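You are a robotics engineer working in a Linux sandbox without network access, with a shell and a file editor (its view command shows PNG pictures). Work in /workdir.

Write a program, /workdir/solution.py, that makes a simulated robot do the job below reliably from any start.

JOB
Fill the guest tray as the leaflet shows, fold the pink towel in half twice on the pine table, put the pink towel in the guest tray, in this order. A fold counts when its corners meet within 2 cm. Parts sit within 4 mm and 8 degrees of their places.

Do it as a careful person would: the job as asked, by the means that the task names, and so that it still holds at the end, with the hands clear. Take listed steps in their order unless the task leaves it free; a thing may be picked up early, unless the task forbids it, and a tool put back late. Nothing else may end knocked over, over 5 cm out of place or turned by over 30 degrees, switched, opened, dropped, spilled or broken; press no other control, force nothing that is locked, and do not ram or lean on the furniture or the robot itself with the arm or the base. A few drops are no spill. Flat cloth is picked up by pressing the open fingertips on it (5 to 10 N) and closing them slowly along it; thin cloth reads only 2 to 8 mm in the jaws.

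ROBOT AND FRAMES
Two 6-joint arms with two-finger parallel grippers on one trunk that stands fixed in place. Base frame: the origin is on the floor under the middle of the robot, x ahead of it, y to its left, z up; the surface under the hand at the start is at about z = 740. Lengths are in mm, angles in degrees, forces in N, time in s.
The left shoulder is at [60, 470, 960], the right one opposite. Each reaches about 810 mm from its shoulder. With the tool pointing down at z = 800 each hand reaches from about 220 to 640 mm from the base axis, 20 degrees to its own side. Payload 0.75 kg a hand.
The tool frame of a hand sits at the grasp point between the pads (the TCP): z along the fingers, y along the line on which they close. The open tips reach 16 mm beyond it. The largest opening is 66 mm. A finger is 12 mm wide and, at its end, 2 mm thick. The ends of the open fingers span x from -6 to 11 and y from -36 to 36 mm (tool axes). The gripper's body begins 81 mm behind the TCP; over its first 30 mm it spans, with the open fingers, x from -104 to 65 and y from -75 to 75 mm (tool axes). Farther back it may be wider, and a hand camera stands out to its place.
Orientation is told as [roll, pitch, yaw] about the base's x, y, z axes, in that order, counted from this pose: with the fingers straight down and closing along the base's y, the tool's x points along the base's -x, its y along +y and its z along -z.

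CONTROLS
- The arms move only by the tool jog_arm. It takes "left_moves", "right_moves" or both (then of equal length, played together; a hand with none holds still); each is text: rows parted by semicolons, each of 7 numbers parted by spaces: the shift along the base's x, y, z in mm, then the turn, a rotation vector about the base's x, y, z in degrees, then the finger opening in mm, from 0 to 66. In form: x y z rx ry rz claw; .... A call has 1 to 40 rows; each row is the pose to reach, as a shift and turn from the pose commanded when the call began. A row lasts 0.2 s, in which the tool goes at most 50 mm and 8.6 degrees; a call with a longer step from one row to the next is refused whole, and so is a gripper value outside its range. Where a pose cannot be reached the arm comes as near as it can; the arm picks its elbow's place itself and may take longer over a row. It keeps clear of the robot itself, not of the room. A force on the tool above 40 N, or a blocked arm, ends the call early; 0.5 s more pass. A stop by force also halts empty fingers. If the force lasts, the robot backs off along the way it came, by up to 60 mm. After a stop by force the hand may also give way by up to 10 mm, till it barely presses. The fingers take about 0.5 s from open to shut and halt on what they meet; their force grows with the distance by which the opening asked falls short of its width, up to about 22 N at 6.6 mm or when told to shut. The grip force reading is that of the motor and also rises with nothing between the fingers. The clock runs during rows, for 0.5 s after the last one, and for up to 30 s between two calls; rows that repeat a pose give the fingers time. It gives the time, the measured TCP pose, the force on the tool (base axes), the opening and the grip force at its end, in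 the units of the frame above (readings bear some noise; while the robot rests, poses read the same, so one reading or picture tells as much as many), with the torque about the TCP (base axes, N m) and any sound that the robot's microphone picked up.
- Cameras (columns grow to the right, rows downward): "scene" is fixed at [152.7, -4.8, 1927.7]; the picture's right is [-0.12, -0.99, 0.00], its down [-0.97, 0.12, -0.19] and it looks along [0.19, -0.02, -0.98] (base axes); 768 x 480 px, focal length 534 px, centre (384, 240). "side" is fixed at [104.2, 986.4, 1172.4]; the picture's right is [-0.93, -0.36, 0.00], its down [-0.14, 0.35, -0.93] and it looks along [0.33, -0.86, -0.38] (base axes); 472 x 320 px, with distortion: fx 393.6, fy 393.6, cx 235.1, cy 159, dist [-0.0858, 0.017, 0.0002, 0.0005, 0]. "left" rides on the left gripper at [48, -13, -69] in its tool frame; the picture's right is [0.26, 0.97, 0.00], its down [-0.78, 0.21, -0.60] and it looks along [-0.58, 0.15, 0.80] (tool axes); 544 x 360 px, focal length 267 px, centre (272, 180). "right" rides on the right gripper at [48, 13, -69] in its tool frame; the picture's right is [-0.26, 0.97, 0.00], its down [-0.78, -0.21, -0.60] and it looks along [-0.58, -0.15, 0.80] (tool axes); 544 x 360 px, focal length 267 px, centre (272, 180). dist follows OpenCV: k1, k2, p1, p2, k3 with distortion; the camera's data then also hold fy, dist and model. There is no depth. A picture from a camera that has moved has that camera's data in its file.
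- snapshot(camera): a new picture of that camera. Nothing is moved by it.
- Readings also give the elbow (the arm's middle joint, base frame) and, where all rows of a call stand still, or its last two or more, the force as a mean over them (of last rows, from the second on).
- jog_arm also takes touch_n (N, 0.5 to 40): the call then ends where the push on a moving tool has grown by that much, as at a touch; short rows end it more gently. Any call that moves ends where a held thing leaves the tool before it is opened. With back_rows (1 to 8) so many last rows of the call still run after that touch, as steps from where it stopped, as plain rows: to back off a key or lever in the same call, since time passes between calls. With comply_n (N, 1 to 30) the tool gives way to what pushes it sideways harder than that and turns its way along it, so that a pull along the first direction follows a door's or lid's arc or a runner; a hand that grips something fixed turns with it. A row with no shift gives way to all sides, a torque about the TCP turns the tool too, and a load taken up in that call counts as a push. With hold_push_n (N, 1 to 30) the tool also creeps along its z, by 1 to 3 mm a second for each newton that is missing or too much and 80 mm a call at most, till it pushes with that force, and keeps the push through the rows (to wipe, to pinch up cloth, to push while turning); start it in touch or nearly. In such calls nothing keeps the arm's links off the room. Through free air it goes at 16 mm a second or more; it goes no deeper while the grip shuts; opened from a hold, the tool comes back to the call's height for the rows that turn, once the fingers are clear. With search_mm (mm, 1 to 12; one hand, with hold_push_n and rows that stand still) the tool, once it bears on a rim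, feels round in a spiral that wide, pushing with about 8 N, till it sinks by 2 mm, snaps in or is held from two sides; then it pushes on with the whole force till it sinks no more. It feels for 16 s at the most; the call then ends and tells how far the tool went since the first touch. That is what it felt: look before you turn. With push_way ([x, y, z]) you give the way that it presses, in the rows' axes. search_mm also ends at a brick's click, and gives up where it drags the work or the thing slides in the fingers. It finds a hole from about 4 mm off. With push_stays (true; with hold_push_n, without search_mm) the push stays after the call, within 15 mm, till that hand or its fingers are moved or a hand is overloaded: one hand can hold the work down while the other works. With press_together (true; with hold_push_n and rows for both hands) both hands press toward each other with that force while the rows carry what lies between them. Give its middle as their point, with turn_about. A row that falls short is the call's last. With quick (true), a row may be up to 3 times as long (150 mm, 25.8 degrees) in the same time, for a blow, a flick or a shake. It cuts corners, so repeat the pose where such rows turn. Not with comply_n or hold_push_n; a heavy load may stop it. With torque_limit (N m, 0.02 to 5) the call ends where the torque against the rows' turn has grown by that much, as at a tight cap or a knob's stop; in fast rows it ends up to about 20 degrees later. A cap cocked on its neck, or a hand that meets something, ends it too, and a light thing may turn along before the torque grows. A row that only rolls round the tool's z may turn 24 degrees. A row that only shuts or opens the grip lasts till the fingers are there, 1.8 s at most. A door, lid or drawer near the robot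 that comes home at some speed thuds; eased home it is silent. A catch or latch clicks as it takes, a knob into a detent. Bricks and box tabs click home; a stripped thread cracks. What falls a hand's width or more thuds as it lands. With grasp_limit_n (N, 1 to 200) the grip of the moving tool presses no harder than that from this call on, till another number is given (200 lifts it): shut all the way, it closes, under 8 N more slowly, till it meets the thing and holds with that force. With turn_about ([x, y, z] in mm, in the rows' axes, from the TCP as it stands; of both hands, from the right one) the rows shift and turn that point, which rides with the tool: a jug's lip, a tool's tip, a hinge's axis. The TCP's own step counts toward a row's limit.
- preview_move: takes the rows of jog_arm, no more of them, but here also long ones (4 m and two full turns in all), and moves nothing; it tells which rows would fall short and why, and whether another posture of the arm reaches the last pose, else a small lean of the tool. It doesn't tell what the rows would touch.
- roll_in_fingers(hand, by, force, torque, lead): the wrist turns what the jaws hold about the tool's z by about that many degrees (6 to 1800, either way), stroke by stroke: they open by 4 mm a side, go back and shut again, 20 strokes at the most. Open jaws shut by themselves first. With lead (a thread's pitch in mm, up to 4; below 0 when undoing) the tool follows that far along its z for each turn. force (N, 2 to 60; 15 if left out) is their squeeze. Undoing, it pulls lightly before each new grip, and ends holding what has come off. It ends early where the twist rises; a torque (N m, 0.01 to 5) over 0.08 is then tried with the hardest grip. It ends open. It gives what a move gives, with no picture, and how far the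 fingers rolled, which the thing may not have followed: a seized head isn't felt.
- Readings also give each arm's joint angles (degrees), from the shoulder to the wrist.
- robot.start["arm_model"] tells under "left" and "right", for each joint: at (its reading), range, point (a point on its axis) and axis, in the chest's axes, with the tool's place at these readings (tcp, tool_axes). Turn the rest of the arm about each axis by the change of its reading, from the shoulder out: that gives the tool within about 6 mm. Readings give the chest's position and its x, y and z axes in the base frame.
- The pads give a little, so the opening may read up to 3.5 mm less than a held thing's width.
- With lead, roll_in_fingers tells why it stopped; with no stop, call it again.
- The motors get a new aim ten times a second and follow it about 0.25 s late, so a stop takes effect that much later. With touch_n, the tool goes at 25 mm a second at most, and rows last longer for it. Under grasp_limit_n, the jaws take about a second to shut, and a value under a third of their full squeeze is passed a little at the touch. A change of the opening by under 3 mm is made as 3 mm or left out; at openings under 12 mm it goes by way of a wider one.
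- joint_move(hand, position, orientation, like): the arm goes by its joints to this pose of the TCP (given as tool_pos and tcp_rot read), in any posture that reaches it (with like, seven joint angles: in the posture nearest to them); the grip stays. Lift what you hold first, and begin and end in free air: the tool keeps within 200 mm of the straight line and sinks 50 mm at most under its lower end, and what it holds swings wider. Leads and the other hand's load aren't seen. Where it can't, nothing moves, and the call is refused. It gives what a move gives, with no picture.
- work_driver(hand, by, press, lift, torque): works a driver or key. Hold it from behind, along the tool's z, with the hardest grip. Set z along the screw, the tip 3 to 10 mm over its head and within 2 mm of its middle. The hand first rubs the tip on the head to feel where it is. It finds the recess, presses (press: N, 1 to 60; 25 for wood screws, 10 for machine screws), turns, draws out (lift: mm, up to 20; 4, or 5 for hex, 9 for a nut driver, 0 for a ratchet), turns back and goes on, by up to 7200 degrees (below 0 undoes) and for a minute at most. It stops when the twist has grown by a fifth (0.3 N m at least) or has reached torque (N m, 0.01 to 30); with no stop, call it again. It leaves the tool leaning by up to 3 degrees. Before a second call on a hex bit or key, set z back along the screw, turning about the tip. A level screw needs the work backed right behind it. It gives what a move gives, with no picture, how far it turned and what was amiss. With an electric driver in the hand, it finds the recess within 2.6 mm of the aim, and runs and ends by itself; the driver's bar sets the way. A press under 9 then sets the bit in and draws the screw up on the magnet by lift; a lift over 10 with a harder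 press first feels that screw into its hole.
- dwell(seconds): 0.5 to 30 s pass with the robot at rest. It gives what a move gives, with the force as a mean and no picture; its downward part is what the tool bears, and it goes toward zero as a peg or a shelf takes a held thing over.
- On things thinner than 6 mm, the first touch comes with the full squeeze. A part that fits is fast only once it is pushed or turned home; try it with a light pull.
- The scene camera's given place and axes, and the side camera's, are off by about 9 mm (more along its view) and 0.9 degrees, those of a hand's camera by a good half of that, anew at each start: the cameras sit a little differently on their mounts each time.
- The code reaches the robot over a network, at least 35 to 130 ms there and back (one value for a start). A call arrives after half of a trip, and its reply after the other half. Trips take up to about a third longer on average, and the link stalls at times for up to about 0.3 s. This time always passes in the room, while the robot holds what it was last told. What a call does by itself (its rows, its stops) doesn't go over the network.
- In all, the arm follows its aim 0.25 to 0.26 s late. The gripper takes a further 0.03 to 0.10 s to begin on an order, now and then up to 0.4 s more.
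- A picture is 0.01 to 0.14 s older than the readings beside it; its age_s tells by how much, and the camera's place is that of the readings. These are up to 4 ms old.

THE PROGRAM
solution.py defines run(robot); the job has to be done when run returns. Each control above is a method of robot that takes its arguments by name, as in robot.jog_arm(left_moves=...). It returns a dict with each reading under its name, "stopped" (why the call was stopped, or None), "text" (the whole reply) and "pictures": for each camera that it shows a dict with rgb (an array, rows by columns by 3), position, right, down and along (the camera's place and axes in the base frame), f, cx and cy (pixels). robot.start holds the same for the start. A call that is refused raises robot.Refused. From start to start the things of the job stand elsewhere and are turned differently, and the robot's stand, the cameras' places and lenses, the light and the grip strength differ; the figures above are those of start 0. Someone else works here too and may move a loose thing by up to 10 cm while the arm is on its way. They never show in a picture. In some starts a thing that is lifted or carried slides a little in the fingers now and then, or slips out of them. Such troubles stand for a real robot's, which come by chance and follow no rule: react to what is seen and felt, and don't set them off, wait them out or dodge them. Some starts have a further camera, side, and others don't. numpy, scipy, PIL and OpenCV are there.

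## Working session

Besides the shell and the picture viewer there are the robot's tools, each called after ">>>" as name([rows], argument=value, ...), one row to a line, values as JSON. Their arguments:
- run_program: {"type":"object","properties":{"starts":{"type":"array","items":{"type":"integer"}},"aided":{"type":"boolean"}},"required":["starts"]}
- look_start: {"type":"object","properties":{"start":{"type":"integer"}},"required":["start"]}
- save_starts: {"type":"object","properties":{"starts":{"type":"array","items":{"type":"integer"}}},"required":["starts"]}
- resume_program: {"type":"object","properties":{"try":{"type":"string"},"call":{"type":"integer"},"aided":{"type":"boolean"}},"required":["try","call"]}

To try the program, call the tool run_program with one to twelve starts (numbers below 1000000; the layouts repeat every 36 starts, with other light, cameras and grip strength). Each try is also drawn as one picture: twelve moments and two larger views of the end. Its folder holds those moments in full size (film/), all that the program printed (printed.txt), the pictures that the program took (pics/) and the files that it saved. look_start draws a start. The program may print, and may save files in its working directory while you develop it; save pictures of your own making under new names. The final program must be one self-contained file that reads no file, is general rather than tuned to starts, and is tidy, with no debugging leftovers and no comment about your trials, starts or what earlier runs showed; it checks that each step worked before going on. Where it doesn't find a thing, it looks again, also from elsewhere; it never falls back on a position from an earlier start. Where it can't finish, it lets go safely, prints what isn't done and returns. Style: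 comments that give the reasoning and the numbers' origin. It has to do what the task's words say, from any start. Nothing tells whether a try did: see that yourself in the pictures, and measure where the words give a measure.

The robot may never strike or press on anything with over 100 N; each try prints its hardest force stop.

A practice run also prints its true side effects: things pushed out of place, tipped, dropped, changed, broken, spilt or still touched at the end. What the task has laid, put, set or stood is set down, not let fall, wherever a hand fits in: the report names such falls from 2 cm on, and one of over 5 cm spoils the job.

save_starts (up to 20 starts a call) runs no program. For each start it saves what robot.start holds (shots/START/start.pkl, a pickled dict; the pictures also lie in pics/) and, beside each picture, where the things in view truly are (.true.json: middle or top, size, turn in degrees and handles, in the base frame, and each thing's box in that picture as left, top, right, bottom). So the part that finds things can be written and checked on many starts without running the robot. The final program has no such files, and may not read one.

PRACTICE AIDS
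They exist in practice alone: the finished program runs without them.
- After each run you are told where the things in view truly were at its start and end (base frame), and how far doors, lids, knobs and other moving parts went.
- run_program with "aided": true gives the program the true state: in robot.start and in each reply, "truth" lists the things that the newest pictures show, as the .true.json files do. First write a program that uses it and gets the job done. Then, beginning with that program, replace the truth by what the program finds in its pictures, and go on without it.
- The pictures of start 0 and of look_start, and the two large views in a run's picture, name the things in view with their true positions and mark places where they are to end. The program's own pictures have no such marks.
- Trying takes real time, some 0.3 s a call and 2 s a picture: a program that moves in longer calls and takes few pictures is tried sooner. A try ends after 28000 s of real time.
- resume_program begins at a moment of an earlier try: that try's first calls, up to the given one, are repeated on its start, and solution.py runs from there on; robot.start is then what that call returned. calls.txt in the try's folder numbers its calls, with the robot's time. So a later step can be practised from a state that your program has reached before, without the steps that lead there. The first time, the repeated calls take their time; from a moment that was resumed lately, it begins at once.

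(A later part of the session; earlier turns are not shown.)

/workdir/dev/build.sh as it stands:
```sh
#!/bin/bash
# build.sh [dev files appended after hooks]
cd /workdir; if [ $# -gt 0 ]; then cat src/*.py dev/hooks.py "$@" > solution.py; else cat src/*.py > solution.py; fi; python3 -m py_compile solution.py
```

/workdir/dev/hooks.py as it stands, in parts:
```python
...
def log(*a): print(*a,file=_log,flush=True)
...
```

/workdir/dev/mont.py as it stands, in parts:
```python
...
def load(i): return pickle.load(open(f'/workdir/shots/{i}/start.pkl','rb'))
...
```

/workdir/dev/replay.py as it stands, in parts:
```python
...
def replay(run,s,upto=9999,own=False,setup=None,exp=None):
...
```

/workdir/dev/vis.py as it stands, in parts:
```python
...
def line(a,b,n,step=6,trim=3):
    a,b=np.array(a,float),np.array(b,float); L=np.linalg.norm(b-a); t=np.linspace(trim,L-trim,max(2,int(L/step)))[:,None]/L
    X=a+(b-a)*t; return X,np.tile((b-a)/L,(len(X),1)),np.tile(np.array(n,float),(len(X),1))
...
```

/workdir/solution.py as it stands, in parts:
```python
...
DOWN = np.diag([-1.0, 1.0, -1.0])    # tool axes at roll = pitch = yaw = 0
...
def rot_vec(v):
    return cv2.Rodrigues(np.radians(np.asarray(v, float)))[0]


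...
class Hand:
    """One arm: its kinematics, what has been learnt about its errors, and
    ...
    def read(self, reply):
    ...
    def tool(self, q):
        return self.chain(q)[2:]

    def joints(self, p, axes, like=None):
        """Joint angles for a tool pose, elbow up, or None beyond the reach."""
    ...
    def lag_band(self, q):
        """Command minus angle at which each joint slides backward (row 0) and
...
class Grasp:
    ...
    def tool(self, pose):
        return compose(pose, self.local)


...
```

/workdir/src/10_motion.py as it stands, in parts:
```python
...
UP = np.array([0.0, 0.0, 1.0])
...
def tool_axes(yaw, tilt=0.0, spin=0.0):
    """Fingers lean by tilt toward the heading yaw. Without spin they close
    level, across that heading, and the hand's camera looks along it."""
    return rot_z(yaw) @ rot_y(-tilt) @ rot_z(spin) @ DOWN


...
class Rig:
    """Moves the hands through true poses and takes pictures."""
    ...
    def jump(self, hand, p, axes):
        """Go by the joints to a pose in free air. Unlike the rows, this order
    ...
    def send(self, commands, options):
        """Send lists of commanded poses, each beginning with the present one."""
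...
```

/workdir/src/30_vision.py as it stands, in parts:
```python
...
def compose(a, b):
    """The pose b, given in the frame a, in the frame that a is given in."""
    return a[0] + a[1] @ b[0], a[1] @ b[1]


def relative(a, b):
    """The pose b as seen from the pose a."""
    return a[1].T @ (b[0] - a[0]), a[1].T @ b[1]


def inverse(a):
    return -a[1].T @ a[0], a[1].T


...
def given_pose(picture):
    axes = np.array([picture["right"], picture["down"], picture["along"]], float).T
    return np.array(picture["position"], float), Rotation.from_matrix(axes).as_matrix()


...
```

View /workdir/view/a.png

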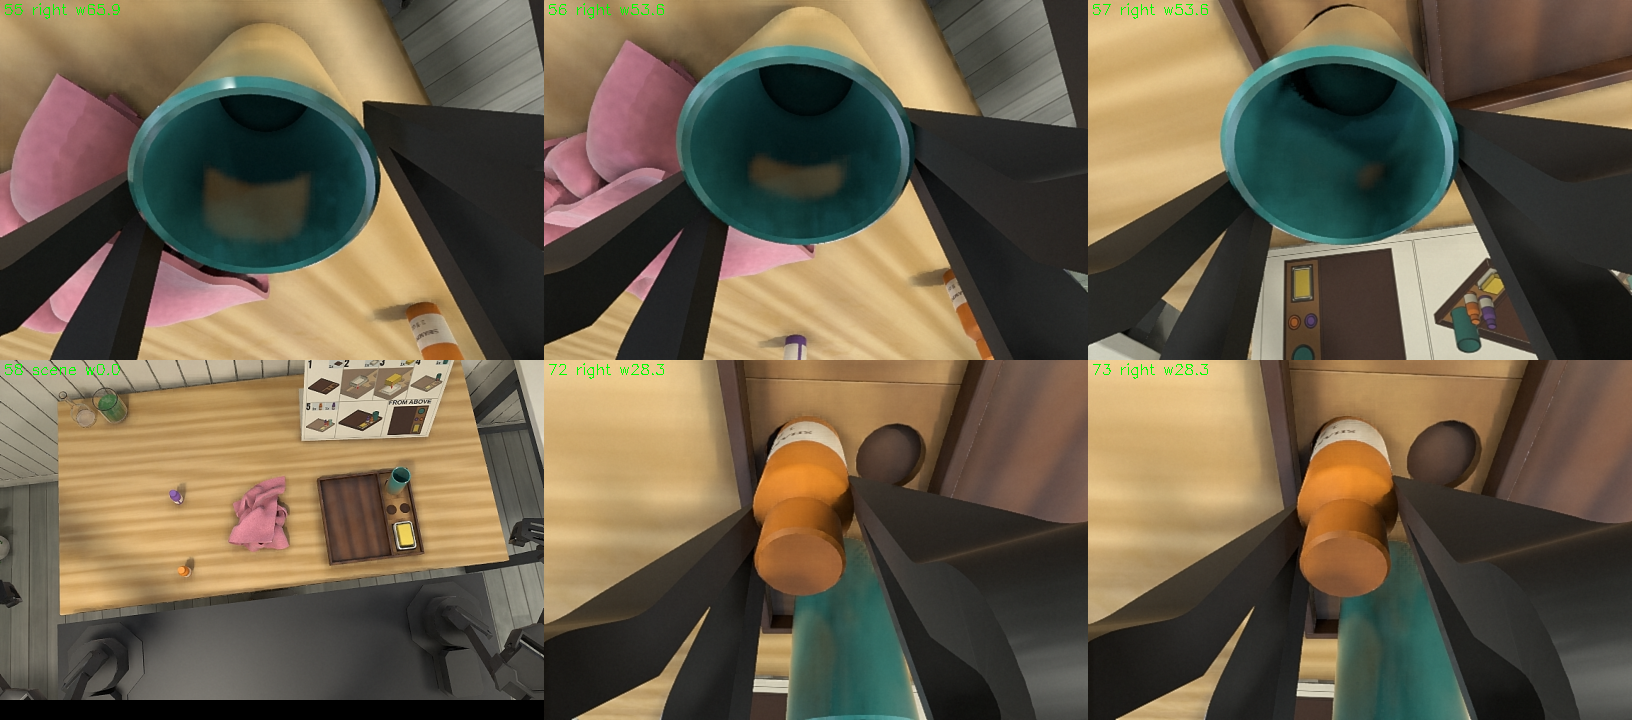

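```bash
cd /workdir && awk '/PLAN tumbler right/{p=1} p' runs/013_start2/log.txt | head -150 | cut -c1-130 | grep -v "fit soap dish\|fit guest soap"
```

```text
PLAN tumbler right tilt 0 w 56 spot None
LOOK 70 right t=245.4 call 191
   fit tumbler True 70/70/70 chi 1.2 sd 0.22 err [ 1.7 -1.7 -0.2] tilt 0.0/0
LOOK 71 right t=247.0 call 193
   fit tumbler True 69/70/70 chi 0.8 sd 0.25 err [ 1.7 -1.7 -0.2] tilt 0.0/0
LOOK 72 right t=250.9 call 198
   fit tumbler True 47/54/71 chi 0.6 sd 0.41 err [ 1.7 -1.7 -0.2] tilt 0.1/0
LOOK 73 right t=255.5 call 203
   fit tumbler True 32/38/70 chi 0.9 sd 0.46 err [ 2.2 -0.7 -0.7] tilt 0.1/1
   hold 54.6 [ 0.3 -0.2  0.5] [-0.  -0.1 -0.1]
LOOK 74 right t=260.4 call 205
   fit guest tray True 106/109/217 chi 2.6 sd 0.25 err [ 0.7 -2.7 -0.1] yaw -0.3 tilt 0.1/0
   fit tumbler True 32/39/70 chi 1.2 sd 0.72 err [ 0.3 -1.7  0.5] tilt 0.8/1
   hold 54.6 [ 0.1 -0.2  0.6] [-0.1 -0.1 -0.5]
LOOK 75 right t=261.8 call 207
   fit guest tray True 151/152/256 chi 1.5 sd 0.25 err [ 0.7 -2.7 -0. ] yaw -0.3 tilt 0.1/0
   fit tumbler True 31/39/70 chi 0.5 sd 0.69 err [-0.  -2.   0.5] tilt 0.4/1
   hold 54.6 [-0.  -0.1  0.6] [-0.2 -0.2 -0.8]
   above [-7.1 -1.5  7.4]
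LOOK 76 right t=265.9 call 212
   fit guest tray True 133/134/249 chi 37.6 sd 0.61 err [ 2.7 -2.7 -0. ] yaw -0.3 tilt 0.1/0
   fit tumbler True 30/38/70 chi 1.2 sd 0.47 err [ 2.6 -1.7  1.5] tilt 0.3/1
   hold 54.6 [-0.2 -0.1  0.6] [-0.2 -0.2 -0.9]
   down [0.7 1.4 1.8] 0.0
LOOK 77 right t=269.5 call 215
   fit guest tray True 90/112/210 chi 1.7 sd 0.27 err [ 2.7 -2.7 -0. ] yaw -0.3 tilt 0.1/0
   fit tumbler True 61/62/70 chi 0.5 sd 0.23 err [ 2.1 -2.5  2. ] tilt 0.5/0
   released [0.9 0.8 2.3]
LOOK 78 scene t=273.6 call 217
   fit guest tray True 82/133/261 chi 1.0 sd 0.53 err [ 2.6 -2.6 -0. ] yaw -0.3 tilt 0.1/0
   fit tumbler True 24/33/36 chi 9.3 sd 0.58 err [ 1.8 -2.3  1.3] tilt 0.8/0
   fit guest shampoo True 25/25/25 chi 0.0 sd 0.37 err [ 3.2 -2.9 -0.5] tilt 0.1/0
   fit guest lotion True 25/25/25 chi 0.1 sd 0.26 err [ 3.1 -2.3 -0.4] tilt 0.1/0
LOOK 79 scene t=273.6 call 218
   fit guest tray True 87/133/261 chi 1.0 sd 0.56 err [ 2.7 -2.6 -0. ] yaw -0.3 tilt 0.1/0
   fit tumbler True 26/32/36 chi 6.4 sd 0.54 err [ 1.7 -2.   0.5] tilt 1.0/0
   fit guest shampoo True 26/26/26 chi 0.0 sd 0.37 err [ 3.1 -2.8 -0.5] tilt 0.1/0
   fit guest lotion True 25/25/25 chi 0.1 sd 0.25 err [ 3.1 -2.2 -0.4] tilt 0.1/0
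PLAN guest lotion left tilt 24 w 30 spot [332. 224. 740.]
LOOK 80 left t=280.3 call 220
   fit guest shampoo True 87/88/88 chi 0.8 sd 0.39 err [ 3.1 -2.9 -0.5] tilt 0.0/0
   fit guest lotion True 80/84/84 chi 0.2 sd 0.30 err [ 3.1 -2.2 -0.4] tilt 0.1/0
LOOK 81 left t=281.9 call 222
   fit guest shampoo True 81/88/103 chi 1.2 sd 0.35 err [ 3.1 -2.9 -0.5] tilt 0.0/0
   fit guest lotion True 108/108/108 chi 0.8 sd 0.46 err [ 3.  -2.2 -0.4] tilt 0.1/0
LOOK 82 left t=285.4 call 226
   fit guest shampoo True 87/96/115 chi 0.3 sd 0.28 err [ 3.1 -2.9 -0.5] tilt 0.0/0
   fit guest lotion True 108/115/115 chi 0.7 sd 0.46 err [ 3.  -2.2 -0.4] tilt 0.1/0
LOOK 83 left t=290.3 call 231
   fit guest lotion True 74/78/113 chi 1.8 sd 0.27 err [ 2.3 -2.4  0.1] tilt 0.8/1
   hold 28.6 [ 0.6 -0.5  0.7] [ 0.3  0.2 -0.6]
LOOK 84 left t=293.8 call 233
   fit guest shampoo True 24/24/47 chi 1.6 sd 0.16 err [ 3.  -2.8 -0.5] tilt 0.0/0
FAILED the guest lotion has slipped out
LOOK 85 scene t=298.8 call 236
   fit guest tray True 87/131/261 chi 1.0 sd 0.55 err [ 2.7 -2.7 -0. ] yaw -0.2 tilt 0.1/0
   fit tumbler True 27/32/36 chi 4.7 sd 0.45 err [ 1.6 -1.9  0.2] tilt 1.2/0
   fit guest shampoo True 26/26/26 chi 0.0 sd 0.35 err [ 3.  -2.8 -0.5] tilt 0.0/0
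   fit guest lotion True 28/28/28 chi 1.6 sd 0.30 err [ 3.3  0.  -0.5] tilt 0.0/0
PLAN guest shampoo left tilt 40 w 30 spot [260. -60. 740.]
LOOK 86 left t=304.7 call 238
FAILED the guest shampoo is not where it was
LOOK 87 scene t=308.9 call 240
   fit guest tray True 87/132/261 chi 0.9 sd 0.55 err [ 2.7 -2.7  0. ] yaw -0.2 tilt 0.1/0
   fit tumbler True 27/32/36 chi 4.1 sd 0.40 err [ 1.5 -1.8 -0. ] tilt 1.3/0
   fit guest shampoo True 25/25/25 chi 0.0 sd 0.33 err [ 2.9 -2.7 -0.5] tilt 0.0/0
   fit guest lotion True 29/29/29 chi 1.3 sd 0.35 err [ 3.2 -0.1 -0.5] tilt 0.0/0
PLAN guest shampoo left tilt 40 w 30 spot [260. -60. 740.]
LOOK 88 left t=314.9 call 242
   fit guest shampoo True 29/29/29 chi 0.8 sd 0.29 err [ 2.9 -2.7 -0.5] tilt 0.0/0
LOOK 89 left t=316.5 call 244
   fit guest shampoo True 108/115/115 chi 0.7 sd 0.50 err [ 2.8 -2.7 -0.4] tilt 0.1/0
LOOK 90 left t=320.7 call 249
   fit guest shampoo True 103/120/120 chi 0.9 sd 0.64 err [ 2.9 -2.7 -0.5] tilt 0.1/0
LOOK 91 left t=325.4 call 254
   fit guest shampoo True 59/83/120 chi 2.2 sd 0.51 err [ 3. -3.  0.] tilt 1.0/1
   hold 28.8 [ 0.2 -0.6  1.1] [ 0.   0.2 -0.3]
LOOK 92 left t=331.6 call 256
   fit tumbler True 31/31/36 chi 2.1 sd 0.25 err [ 1.4 -1.9 -0.1] tilt 1.0/0
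   fit guest shampoo False 50/83/120 chi 0.4 sd 0.68 
   fit guest shampoo False 51/83/120 chi 0.2 sd 0.65 
   hold unseen 28.8
LOOK 93 left t=335.9 call 260
   fit guest tray True 73/73/191 chi 8.1 sd 0.29 err [ 2.9 -2.7 -0. ] yaw -0.2 tilt 0.2/0
   fit tumbler True 19/20/35 chi 2.5 sd 0.28 err [ 1.5 -2.1  0.3] tilt 0.6/0
LOOK 94 scene t=340.4 call 262
   fit guest tray True 89/132/261 chi 0.8 sd 0.56 err [ 2.8 -2.6 -0. ] yaw -0.2 tilt 0.2/0
   fit tumbler True 27/32/36 chi 3.8 sd 0.39 err [ 1.4 -2.1  0.2] tilt 0.6/0
   fit guest shampoo True 19/19/19 chi 0.3 sd 0.12 err [ 2.  -1.5 -0.5] tilt 0.0/0
   fit guest lotion True 29/29/29 chi 0.9 sd 0.32 err [ 3.5  0.  -0.5] tilt 0.1/0
PLAN guest shampoo right tilt 0 w 30 spot None
LOOK 95 right t=345.6 call 264
   fit guest lotion True 66/66/66 chi 1.8 sd 0.25 err [ 3.5  0.1 -0.5] tilt 0.1/0
   fit guest shampoo True 82/82/82 chi 0.2 sd 0.31 err [ 2.  -1.5 -0.5] tilt 0.0/0
LOOK 96 right t=347.3 call 266
   fit guest lotion True 30/30/30 chi 0.7 sd 0.04 err [ 3.5  0.  -0.5] tilt 0.1/0
   fit guest shampoo True 95/95/95 chi 0.3 sd 0.34 err [ 2.  -1.5 -0.5] tilt 0.1/0
LOOK 97 right t=351.2 call 271
   fit guest shampoo True 100/100/100 chi 0.5 sd 0.43 err [ 2.  -1.4 -0.4] tilt 0.1/0
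LOOK 98 right t=355.6 call 276
   fit guest shampoo True 53/53/100 chi 0.3 sd 0.22 err [ 2.5 -1.8  0.3] tilt 0.6/1
   hold 28.6 [ 0.2 -0.4 -0. ] [0.1 0.1 0. ]
LOOK 99 right t=359.9 call 278
   fit guest tray True 121/126/341 chi 6.2 sd 0.29 err [ 3.  -2.5 -0.1] yaw -0.2 tilt 0.2/0
   fit tumbler True 38/51/70 chi 26.1 sd 0.53 err [ 1.9 -2.2  1.3] tilt 0.6/0
   fit guest shampoo True 44/46/100 chi 0.1 sd 0.41 err [ 2.2 -2.5 -0.6] tilt 0.7/1
   hold 28.6 [ 0.2 -0.4 -0.1] [ 0.1  0.2 -0. ]
LOOK 100 right t=361.4 call 280
   fit guest tray False 54/54/384 chi 2.3 sd 0.26 
   fit tumbler False 24/26/26 chi 10.5 sd 0.44 
   fit guest shampoo True 44/47/100 chi 1.7 sd 0.55 err [ 2.6 -2.8 -0.4] tilt 0.9/2
   hold 28.6 [ 0.3 -0.4 -0.1] [ 0.2  0.3 -0. ]
   above [-8.7  3.1  6.5]
LOOK 101 right t=365.5 call 285
   fit guest tray True 114/116/409 chi 2.0 sd 0.28 err [ 2.8 -2.6 -0.1] yaw -0.2 tilt 0.2/0
   fit tumbler False 18/36/37 chi 4.6 sd 0.40 
   fit guest shampoo True 25/27/103 chi 0.9 sd 0.61 err [ 4.2 -3.2  1. ] tilt 2.2/4
   hold 28.6 [0.1 0.6 1.4] [-1.4  0.1  0.5]
   down [6.7 4.3 7.6] 0.0
LOOK 102 right t=366.7 call 287
   fit guest tray False 64/64/373 chi 2.0 sd 0.23 
   fit tumbler False 23/29/29 chi 13.2 sd 0.46 
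   fit guest shampoo False 25/37/98 chi 13.5 sd 0.88 
   fit guest shampoo True 38/40/100 chi 0.2 sd 0.66 err [ 3.3 -2.3  1.3] tilt 2.3/1
   hold 28.6 [0.2 1.1 1.3] [-0.8 -1.9 -0.2]
   above [-7.  -0.2  5.2]
LOOK 103 right t=370.7 call 292
   fit guest tray True 101/103/394 chi 11.9 sd 0.39 err [ 4.8 -2.6 -0.1] yaw 0.8 tilt 0.2/0
   fit tumbler False 12/23/23 chi 7.7 sd 0.47 
   fit guest shampoo True 30/35/99 chi 11.0 sd 0.84 err [ 5.5 -3.3  1.6] tilt 1.4/3
   hold 28.6 [0.6 1.  2.2] [-0.3 -2.3  2.5]
   down [3.2 1.5 2.3] 0.0
LOOK 104 right t=374.6 call 295
   fit guest tray True 100/108/310 chi 2.3 sd 0.32 err [ 4.8 -2.6 -0.1] yaw 0.8 tilt 0.2/0
   fit tumbler True 39/47/70 chi 7.7 sd 0.39 err [ 4.  -1.3  1.6] tilt 0.7/0
   fit guest shampoo True 77/77/92 chi 1.7 sd 0.30 err [ 4.9 -2.9  1.7] tilt 0.9/0
   released [0.8 0.9 1.4]
LOOK 105 scene t=377.5 call 297
   fit guest tray False 55/101/261 chi 1.7 sd 0.58 
```

```bash
cd /workdir && cat > dev/jt.py <<'EOF'
# jt.py run start hand a b: joint commands and readings for calls a..b
import sys; exec(open('/workdir/dev/replay.py').read())
run,s,hn,a,b=sys.argv[1:6]; a=int(a); b=int(b)
C=pickle.load(open(f'/workdir/runs/{run}_start{s}/calls.pkl','rb'))
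os.environ['LOGFILE']='/workdir/view/replay.txt'; G={'__name__':'sol'}; exec(open('/workdir/solution.py').read(),G); globals().update({k:v for k,v in G.items() if k not in('run','C')})
H=Hand(hn,C[0][2]); np.set_printoptions(precision=2,floatmode='fixed',sign=' ')
cmd=None
for i,(n,k,r) in enumerate(C[:b+1]):
    if n=='snapshot' or n=='start': continue
    q0=H.q; H.read(r)
    if n=='joint_move' and k['hand']==hn: cmd=(np.array(k['position']),Rotation.from_euler('xyz',k['orientation'],degrees=True).as_matrix()@DOWN)
    rows=k.get(hn+'_moves')
    if rows and cmd:
        R=np.array([[float(v) for v in x.split()] for x in rows.split(';')]); cmd=(cmd[0]+R[-1,:3],rot_vec(R[-1,3:6])@cmd[1])
    if r['stopped']: cmd=H.tool(H.q)
    if i>=a and rows:
        qc=H.joints(*cmd,H.q); print(i,len(R),'moved',H.q-q0,'lag',qc-H.q,'p',np.round(H.tool(H.q)[0],1))
        if i==b or i==a: print('   q',H.q,'band',*H.lag_band(H.q))
EOF
python3 dev/jt.py 013 2 right 204 214;  python3 dev/jt.py 013 2 right 277 293
```

```text
204 20 moved [-58.88 -14.05  20.58  -0.72  -7.03 -67.72] lag [-0.10  0.49 -1.46 -0.46  0.72  0.10] p [ 483.70 -422.50  849.60]
   q [  6.24  23.52  99.15   0.40  57.62 -67.48] band [-0.17 -2.49 -0.60 -0.17 -0.33 -0.12] [ 0.17 -0.32  0.18  0.17  0.02  0.20]
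206 3 moved [-0.23  2.64  1.52 -0.03 -2.94 -0.13] lag [ 0.17  0.54 -0.31 -0.67 -0.07  0.78] p [ 478.70 -424.90  823.50]
208 1 moved [-0.37  0.57 -0.51  0.01 -0.06  0.22] lag [ 0.13  0.78 -1.28 -0.92  0.01  1.35] p [ 481.20 -427.40  821.40]
209 1 moved [-0.02  0.64 -1.01 -0.73 -0.03  0.81] lag [ 0.15  0.40 -1.05 -0.45  0.04  0.73] p [ 486.60 -429.10  820.80]
210 1 moved [-0.03 -0.77  1.34  0.33  0.07 -0.42] lag [ 0.20 -1.67 -0.01 -0.22  0.19  0.56] p [ 479.30 -429.10  821.00]
211 4 moved [ 0.09  1.21 -0.68  0.32 -0.97 -0.01] lag [ 0.54  0.30 -0.72 -0.55 -0.72  0.67] p [ 484.00 -427.10  814.70]
213 1 moved [ 0.11  0.05 -0.10 -0.17 -0.01  0.01] lag [ 0.43  0.25 -0.63 -0.39 -0.71  0.66] p [ 484.50 -426.70  814.70]
214 5 moved [ 0.16 -6.20 -2.63  0.10  8.78  0.13] lag [ 0.48 -1.92 -0.84 -0.41  0.40  0.61] p [ 483.00 -425.30  872.80]
   q [  5.94  21.66  97.09   0.22  62.47 -66.86] band [-0.17 -2.47 -0.60 -0.17 -0.33 -0.12] [ 0.17 -0.31  0.18  0.17  0.02  0.20]
277 18 moved [-60.42 -18.54  28.17  -0.17 -10.34 -11.50] lag [-0.29  0.57 -1.00  0.22  0.39 -0.26] p [ 409.90 -446.00  829.90]
   q [  3.44  14.83 118.32   1.15  47.73 -11.63] band [-0.17 -2.11 -0.60 -0.17 -0.33 -0.12] [ 0.17 -0.20  0.18  0.17  0.02  0.20]
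279 3 moved [-0.40  2.61  2.41  0.74 -3.69 -0.58] lag [-0.21  1.03  0.00  0.09 -0.27  0.21] p [ 399.00 -447.40  805.30]
281 1 moved [-0.48  0.44 -1.01 -0.70 -0.56  0.81] lag [-0.33  0.59 -0.99  0.25  0.06 -0.26] p [ 407.40 -451.60  806.00]
282 1 moved [-0.28  0.01 -0.13  0.45  0.09 -0.60] lag [-0.14 -1.24 -0.78  0.43  0.43 -0.12] p [ 408.10 -452.20  806.40]
283 1 moved [ 0.72 -0.71  1.51 -0.10  0.10  0.10] lag [ 0.45 -0.78 -0.34  0.30  0.69  0.07] p [ 398.30 -448.60  805.50]
284 4 moved [-0.08  0.98 -1.33  0.11 -1.47  0.01] lag [-0.15  1.90 -0.85  0.26 -0.45 -0.03] p [ 410.60 -448.30  804.10]
286 1 moved [ 1.21 -0.71  1.10 -2.10  0.66  1.97] lag [ 0.36 -0.65  0.23  0.00  0.71  0.31] p [ 401.90 -446.40  804.60]
288 1 moved [-0.20  1.59 -2.60 -0.30  3.62  0.60] lag [-0.28  0.78 -1.21  0.18  0.64  0.21] p [ 404.30 -448.30  804.40]
289 1 moved [-0.35  0.09 -0.25  0.18 -0.53  0.13] lag [-0.48 -1.18 -1.00  0.68 -0.03 -0.42] p [ 407.80 -449.70  804.60]
290 1 moved [-0.37 -0.26  1.25  0.36 -0.13 -0.31] lag [-0.30 -1.08 -0.13  0.37  0.73 -0.31] p [ 399.90 -451.50  802.00]
291 4 moved [ 0.53  1.15 -0.73 -0.51 -1.39  0.19] lag [ 0.55  1.32 -1.33  0.48 -0.23  0.03] p [ 406.80 -449.10  797.20]
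293 1 moved [ 0.00 -0.04 -0.01 -0.01  0.05 -0.09] lag [ 0.55  1.37 -1.33  0.49 -0.28  0.12] p [ 406.80 -449.10  797.50]
   q [  3.75  19.96 118.53  -0.74  44.46  -9.41] band [-0.17 -2.20 -0.60 -0.17 -0.33 -0.12] [ 0.17 -0.23  0.18  0.17  0.02  0.20]
```

```bash
cd /workdir && cat > dev/jt2.py <<'EOF'
import sys; exec(open('/workdir/dev/replay.py').read())
os.environ['LOGFILE']='/workdir/view/replay.txt'; G={'__name__':'sol'}; exec(open('/workdir/solution.py').read(),G); globals().update({k:v for k,v in G.items() if k not in('run','C')})
def series(run,s,hn):
    C=pickle.load(open(f'/workdir/runs/{run}_start{s}/calls.pkl','rb')); H=Hand(hn,C[0][2]); cmd=None; out=[]; lag=np.zeros(6)
    for i,(n,k,r) in enumerate(C):
        if n in('snapshot','start'): continue
        q0=H.q; H.read(r); rows=k.get(hn+'_moves'); nr=0
        if n=='joint_move' and k['hand']==hn: cmd=(np.array(k['position']),Rotation.from_euler('xyz',k['orientation'],degrees=True).as_matrix()@DOWN); nr=-1
        if rows and cmd:
            R=np.array([[float(v) for v in x.split()] for x in rows.split(';')]); cmd=(cmd[0]+R[-1,:3],rot_vec(R[-1,3:6])@cmd[1]); nr=len(R)
        if r['stopped']: cmd=None
        if cmd and nr:
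            qc=H.joints(*cmd,H.q)
            if qc is None: continue
            out.append(dict(i=i,n=nr,moved=H.q-q0,lag=qc-H.q,lag0=lag,q=H.q,w=H.width)); lag=qc-H.q
    return out
if __name__=='__main__':
    S=[(s,h,series('013',s,h)) for s in (0,2,3,19) for h in('right',)]
    pickle.dump(S,open('view/jt.pkl','wb'))
    W=260; M=np.full((len(S)*W,6*W,3),255,np.uint8)
    for a,(s,h,D) in enumerate(S):
        for j in range(6):
            o=np.array([j*W+W//2,a*W+W//2]); cv2.rectangle(M,(j*W,a*W),(j*W+W,a*W+W),(0,0,0)); cv2.line(M,(j*W,o[1]),(j*W+W,o[1]),(200,200,200)); cv2.line(M,(o[0],a*W),(o[0],a*W+W),(200,200,200))
            for y in(-2,-1,1,2): cv2.line(M,(j*W,o[1]+40*y),(j*W+W,o[1]+40*y),(235,235,235))
            for d in D:
                x=np.clip(d['moved'][j],-3,3); col=(0,0,255) if d['n']==1 else (255,0,0) if d['n']<0 else (0,150,0)
                cv2.circle(M,tuple(np.int32(o+[x*40,-np.clip(d['lag'][j],-3,3)*40])),2,col,-1)
    cv2.imwrite('view/a.png',M)
EOF
python3 dev/jt2.py
```

```text
(no output)
```

View /workdir/view/a.png

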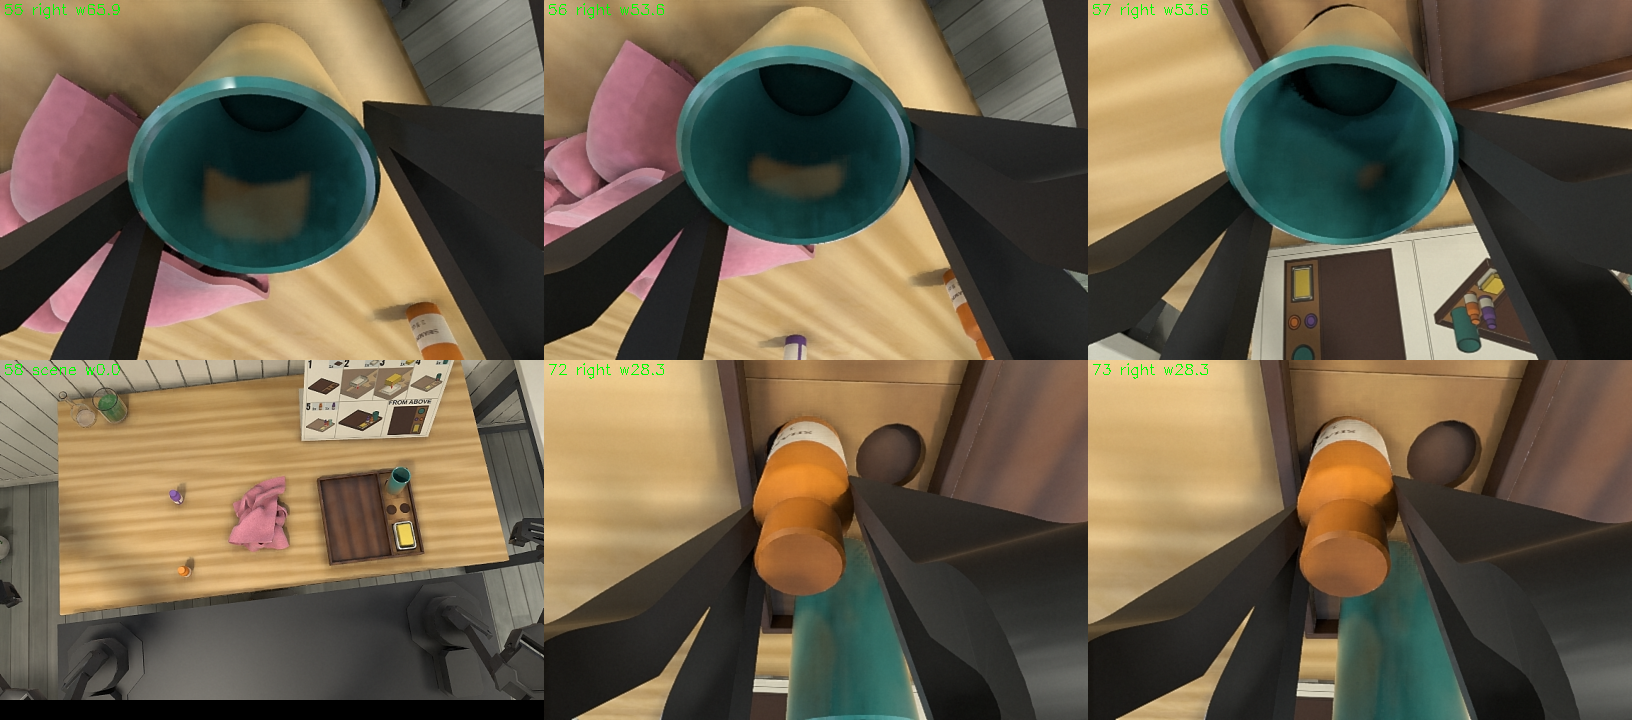

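```bash
cd /workdir && sed -i "s/not in('run','C')/not in('run','C','__name__')/" dev/jt2.py && python3 dev/jt2.py
```

```text
(no output)
```

View /workdir/view/a.png

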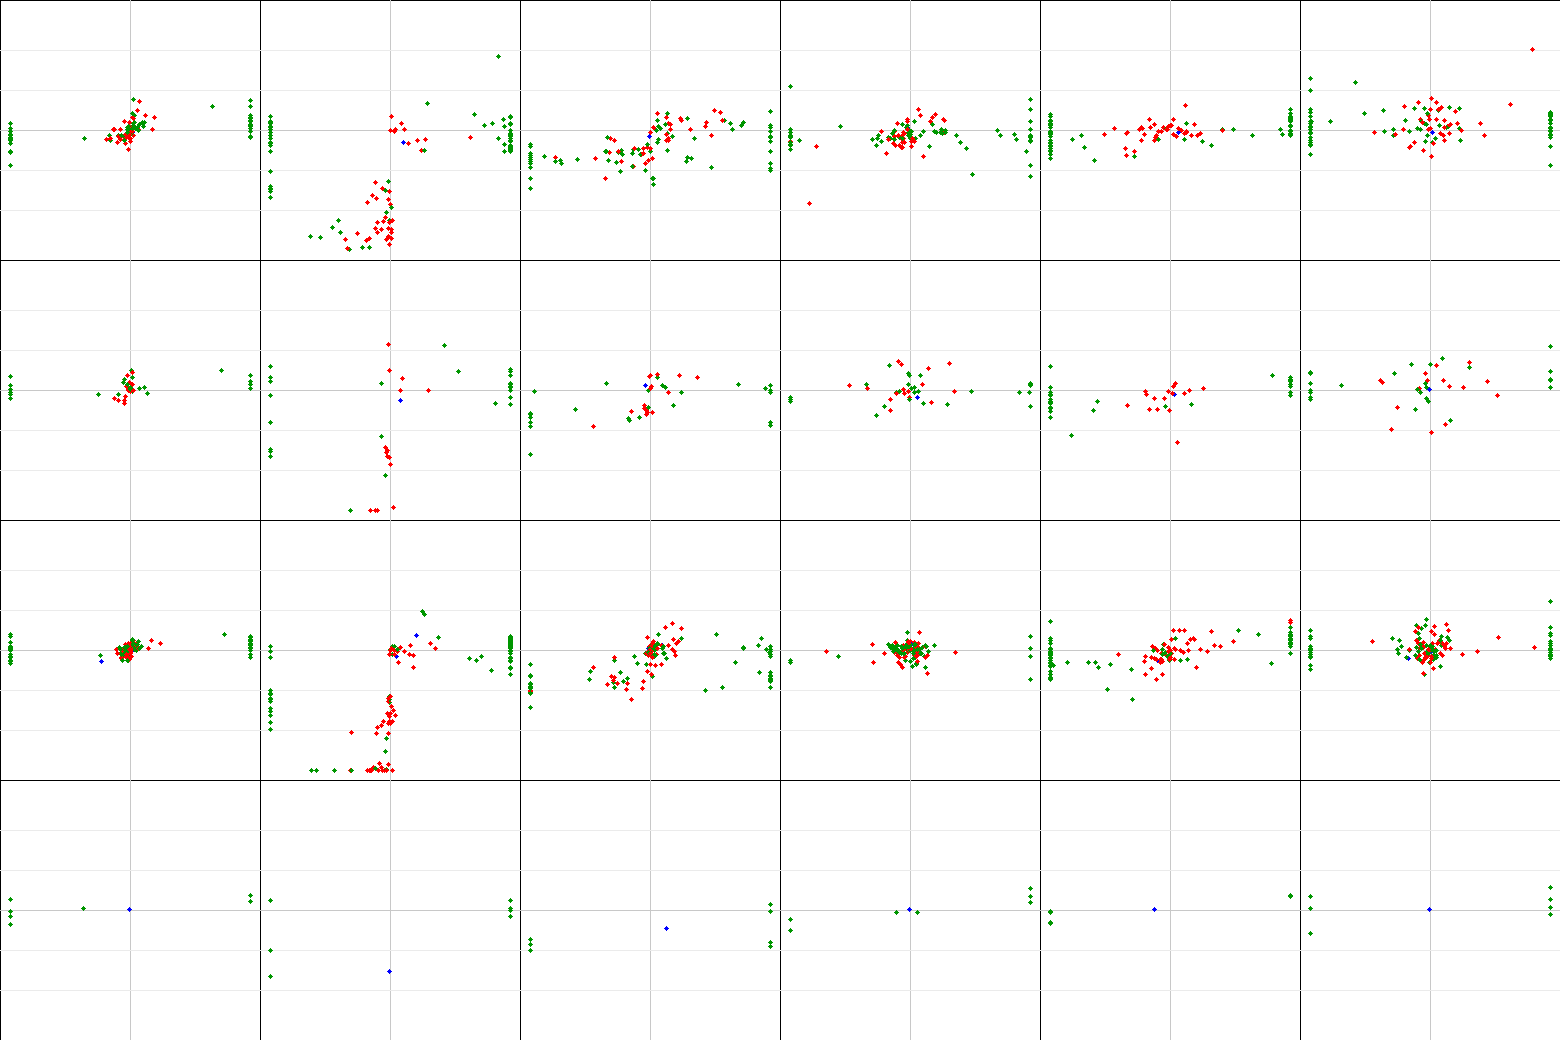

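```bash
cd /workdir && python3 dev/jt.py 013 0 right 144 215 | cut -c1-150
```

```text
144 18 moved [107.75  57.07 -52.24  -0.44  -4.88  22.56] lag [ 0.11 -0.47 -0.37 -0.09 -0.15 -0.40] p [265.10  -3.40 904.80]
   q [64.88 34.76 68.39  3.67 77.73 -1.71] band [-0.17 -2.92 -0.60 -0.17 -0.33 -0.12] [ 0.17 -0.45  0.18  0.17  0.02  0.20]
146 4 moved [-0.52  2.86  4.40  0.67 -7.43 -0.61] lag [-0.13 -0.54  0.46 -0.05 -0.60  0.25] p [267.80  -4.50 857.30]
148 1 moved [-0.07 -0.00  1.76 -0.19 -1.08  0.22] lag [-0.06 -2.86  0.44 -0.32 -0.63  0.50] p [266.50 -10.20 848.70]
149 1 moved [-0.02 -1.12 -1.35 -0.40 -0.68  0.78] lag [-0.05 -2.74 -0.72 -0.17  0.04 -0.02] p [272.90  -0.40 865.20]
150 2 moved [ 0.32  0.86  0.20  0.60  1.31 -0.91] lag [ 0.19 -0.52  0.23 -0.05  0.01  0.02] p [265.40  -4.70 856.60]
151 4 moved [-0.28  3.66  1.87 -0.26 -5.45 -0.05] lag [-0.13 -0.53  0.24 -0.20 -0.41  0.42] p [269.20  -5.80 814.90]
153 1 moved [-0.01 -0.04  1.40 -0.30 -1.08  0.26] lag [-0.12 -2.65  0.08 -0.15 -0.09  0.53] p [268.30 -10.20 808.70]
154 1 moved [-0.01 -0.81 -1.10 -0.01  0.38  0.51] lag [-0.11 -2.59 -1.21 -0.15  0.62  0.13] p [271.50  -3.80 821.00]
155 4 moved [-0.06  0.03 -1.05 -0.03  1.03 -0.09] lag [-0.05 -1.93 -0.18 -0.07 -0.39  0.13] p [273.00  -1.90 825.70]
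156 2 moved [-0.05 -0.68 -2.20  0.02  3.09 -0.08] lag [ 0.00 -2.94 -0.83 -0.10  0.20  0.13] p [ 274.40    0.70  842.40]
158 24 moved [-60.05 -15.80  25.37  -0.18  -9.77   5.28] lag [-0.14 -0.39  0.07 -0.22 -0.15  0.25] p [ 492.00 -428.20  854.90]
160 4 moved [-0.02  2.35  2.02  0.05 -4.65 -0.39] lag [ 0.05  0.12  0.15 -0.04 -0.06  0.55] p [ 490.50 -428.90  828.40]
161 1 moved [ 0.01  0.47  0.08 -0.07 -0.07  0.45] lag [ 0.03 -0.35  0.07  0.02  0.01  0.10] p [ 489.10 -429.10  824.50]
162 12 moved [-47.43 -49.97  21.69   0.14  29.21 -28.52] lag [ 0.16 -1.42 -0.28 -0.22 -0.15  0.45] p [ 236.90 -619.00 1018.00]
187 20 moved [109.89  62.34 -57.70   1.15  -3.93  22.26] lag [-0.03 -0.22 -1.20 -0.14  0.35 -0.13] p [ 254.70   17.60  895.90]
189 4 moved [-0.49  3.79  3.50 -0.40 -6.85 -0.90] lag [-0.26 -0.48  0.12 -0.24 -0.38 -0.14] p [ 260.80   15.90  843.20]
191 1 moved [-0.08  0.03  1.82 -0.40 -1.10  0.68] lag [-0.18 -2.57  0.23 -0.33 -0.46  0.16] p [ 260.40    9.70  834.00]
192 2 moved [ 0.10 -1.02  0.26 -0.39 -0.28  0.42] lag [ 0.18 -2.98  0.04 -0.02 -0.23  0.07] p [ 261.40   11.10  841.90]
193 1 moved [-0.01 -0.59 -2.37  0.85  1.30 -0.40] lag [ 0.18 -2.77 -0.68  0.24 -0.02 -0.31] p [ 262.40   20.40  859.20]
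194 5 moved [ 0.13  5.40  2.28  0.03 -5.98 -0.20] lag [ 0.05 -0.38  0.11 -0.22 -0.35  0.21] p [ 260.20   17.20  798.20]
196 1 moved [-0.29  0.04  1.61 -0.54 -0.88  0.27] lag [-0.17 -2.72  0.48 -0.25 -0.53 -0.08] p [ 261.70    9.60  790.20]
197 1 moved [ 0.08 -1.07  0.41  0.03 -0.39 -0.85] lag [ 0.30 -2.97  0.32 -0.28 -0.26 -0.10] p [ 261.80   11.80  798.00]
198 4 moved [ 0.22 -0.12 -0.78  0.11  0.42 -0.30] lag [-0.02 -1.51 -0.55  0.20  0.16  0.03] p [ 260.90   15.80  802.80]
199 2 moved [-0.04 -0.51 -3.23  0.33  3.68 -0.23] lag [ 0.02 -2.94 -0.41 -0.03 -0.02  0.00] p [ 262.60   22.10  823.10]
201 20 moved [-64.39 -30.82  51.82   0.89 -22.50 -12.63] lag [-0.18 -0.15 -0.53 -0.02 -0.41  0.06] p [ 415.20 -446.20  835.70]
203 3 moved [-0.20  2.57  2.07 -0.04 -3.86 -0.52] lag [-0.14  0.17  0.02 -0.14 -0.06 -0.05] p [ 407.80 -448.60  812.30]
205 1 moved [-0.40  0.69 -1.02 -0.72  0.54 -0.03] lag [ 0.00 -0.26 -0.56 -0.04 -0.14  0.01] p [ 411.70 -452.50  811.70]
206 1 moved [ 0.23 -0.34  0.80  0.64 -0.77 -0.19] lag [ 0.70 -1.72  0.23  0.38  0.01  0.18] p [ 409.40 -449.80  811.00]
207 1 moved [-0.15 -0.04 -0.78  0.11  0.77 -0.28] lag [ 0.21 -1.73 -0.53 -0.28 -0.08  0.70] p [ 412.60 -450.20  814.10]
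208 4 moved [ 0.09  0.94  0.94 -0.00 -2.13 -0.13] lag [ 0.76  0.66  0.30 -0.16 -0.44  0.53] p [ 410.60 -450.20  805.00]
210 1 moved [ 0.39  0.90  0.42  0.06 -0.49  0.02] lag [ 0.36 -0.24 -0.12 -0.22  0.05  0.51] p [ 406.60 -447.90  798.10]
211 6 moved [ 0.23 -8.96 -2.65 -0.18 11.34  0.77] lag [ 0.14 -1.68 -0.67  0.14  0.08 -0.25] p [ 406.10 -444.50  862.40]
213 10 moved [-44.95 -33.24   3.92  -0.94  30.72  -7.30] lag [-0.13 -1.04 -0.83 -0.25  0.11  0.10] p [ 235.80 -614.50 1014.40]
```

```bash
cd /workdir && cat > dev/jt3.py <<'EOF'
exec(open('/workdir/dev/jt2.py').read().split("if __name__")[0])
C=pickle.load(open('/workdir/runs/013_start0/calls.pkl','rb'))
print([k for k in C[145][2].keys()]); print(C[145][2]['text'][:600]); print(C[145][2]['pictures']['right'].keys())
H=Hand('right',C[0][2]); m=relative(H.tool(H.q),given_pose(C[0][2]['pictures']['right']))
for i in range(144,215):
    n,k,r=C[i]
    if n!='snapshot': H.read(r); continue
    if k['camera']!='right': continue
    p=compose(given_pose(r['pictures']['right']),inverse(m)); print(i,p[0]-H.tool(H.q)[0],np.round(H.joints(*p,H.q)-H.q,2).tolist(),r['pictures']['right'].get('age_s'),r.get('time'),C[i-1][2]['time'])
EOF
python3 dev/jt3.py
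```

```text
['stopped', 'text', 'taken', 'truth', 'pictures']
taken
dict_keys(['position', 'right', 'down', 'along', 'f', 'cx', 'cy', 'age_s', 'rgb'])
145 [-0.   0.2 -0.2] [0.02, 0.11, -0.17, -0.01, 0.15, -0.05] 0.019 None 188.2
147 [-0.   0.3 -1. ] [0.01, 0.26, -0.25, 0.03, 0.18, -0.02] 0.025 None 189.8
152 [-0.3  0.4 -0.2] [0.05, 0.07, -0.1, -0.02, 0.06, 0.02] 0.037 None 193.9
157 [-0.1  0.2 -0.2] [0.02, 0.12, -0.19, -0.01, 0.2, 0.02] 0.033 None 198.5
159 [ 0.1 -0.  -0.2] [-0.0, 0.01, 0.03, -0.0, -0.07, 0.02] 0.021 None 204.1
188 [-0.3 -0.  -0.3] [0.01, 0.12, -0.15, 0.03, 0.2, -0.01] 0.023 None 242.5
190 [-0.   0.1 -0.4] [-0.02, 0.13, -0.15, 0.06, 0.13, -0.1] 0.048 None 244.1
195 [-0.3  0.5 -0.5] [0.03, 0.18, -0.24, 0.07, 0.15, -0.04] 0.027 None 248.4
200 [-0.1  0.2 -0.5] [0.01, 0.14, -0.16, 0.02, 0.11, -0.02] 0.031 None 253.5
202 [ 0.1  0.4 -0.4] [0.05, 0.06, 0.03, 0.02, -0.13, 0.02] 0.017 None 258.3
204 [ 0.3 -0.1 -0.1] [-0.06, 0.08, -0.1, 0.08, 0.07, -0.14] 0.023 None 260.0
209 [-0.1  0.  -0.3] [0.0, 0.05, 0.0, 0.01, -0.03, -0.03] 0.032 None 264.1
212 [0.1 0.1 0.2] [0.01, -0.0, -0.05, 0.03, 0.07, -0.06] 0.045 None 266.9
```

```bash
cd /workdir && cat > dev/exp5.py <<'EOF'
@guarded
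def run(robot):
    g=Rig(robot); H=g.right
    np.set_printoptions(precision=2,floatmode='fixed',sign=' ')
    g.jump(g.left,np.array([230,630,1020.]),tool_axes(20))
    g.jump(H,np.array([400,-430,1000.]),tool_axes(0))
    cmd=H.q+H.lag
    def go(new,rep=1,n=1):
        nonlocal cmd
        g.send({H:[(*H.tool(cmd+(new-cmd)*t),66) for t in list(np.linspace(0,1,n+1))+[1]*(rep-1)]},{}); cmd=new
    go(H.joints(np.array([410,-440,900.]),tool_axes(5)),1,4); log('A',cmd-H.q)
    for k in range(4): go(cmd); log('A',cmd-H.q)
    for j in range(6):
        st=0.3 if j==1 else 0.15
        q0=H.q.copy(); c0=cmd.copy()
        for s in [1]*8+[-1]*(18 if j==1 else 14)+[1]*(10 if j==1 else 6):
            go(cmd+s*st*np.eye(6)[j]); log('B',j,'%.2f'%(cmd-c0)[j],H.q-q0,'lag %.2f'%(cmd-H.q)[j])
    # repeatability of a vertical approach
    p,A=H.tool(cmd)
    for rep,n in((1,3),(1,3),(1,3),(3,3),(3,3),(3,3),(1,8),(1,8),(1,8)):
        go(H.joints(p+35*UP,A),1,2); l=cmd-H.q
        go(H.joints(p,A),rep,n); log('C',rep,n,l,cmd-H.q,H.place-p)
EOF
dev/build.sh dev/exp5.py
```

```text
(no output)
```

>>> run_program(starts=[0])

```text
start 0: the program ran to its end; ended at 167 s after 201 calls; force stops 0; side effects: none; picture: runs/014_start0/film.png
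truly, at the start (base frame, mm): soap dish middle [553.0, 412.0, 750.0], turned -57.0 degrees; guest soap middle [324.0, 491.0, 752.0], turned -140.0 degrees; tumbler middle [402.0, 358.0, 784.0], turned -111.0 degrees; guest lotion middle [524.0, 261.0, 780.0], turned 113.0 degrees; guest shampoo middle [289.0, 252.0, 780.0], turned 27.0 degrees; pink towel middle [425.0, 7.0, 761.0], its own corners [[326.0, -53.0, 743.0], [418.0, -70.0, 750.0], [562.0, -88.0, 743.0], [343.0, -20.0, 802.0]], 28% lying open; pine table top [565.0, -50.0, 740.0], turned -90.0 degrees; guest tray top [395.0, -288.0, 745.0], turned -90.0 degrees; guest tray middle [395.0, -335.0, 752.0], turned -90.0 degrees
truly, at the end (base frame, mm): soap dish middle [553.0, 412.0, 750.0], turned -57.0 degrees; guest soap middle [324.0, 491.0, 752.0], turned -140.0 degrees; tumbler middle [402.0, 358.0, 784.0], turned -111.0 degrees; guest lotion middle [524.0, 261.0, 780.0], turned 113.0 degrees; guest shampoo middle [289.0, 252.0, 780.0], turned 27.0 degrees; pink towel middle [425.0, 7.0, 761.0], its own corners [[326.0, -53.0, 743.0], [418.0, -70.0, 750.0], [562.0, -88.0, 743.0], [343.0, -20.0, 802.0]], 28% lying open; pine table top [565.0, -50.0, 740.0], turned -90.0 degrees; guest tray top [395.0, -288.0, 745.0], turned -90.0 degrees; guest tray middle [395.0, -335.0, 752.0], turned -90.0 degrees; leaflet middle [754.0, -376.0, 873.0], turned -95.0 degrees
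```

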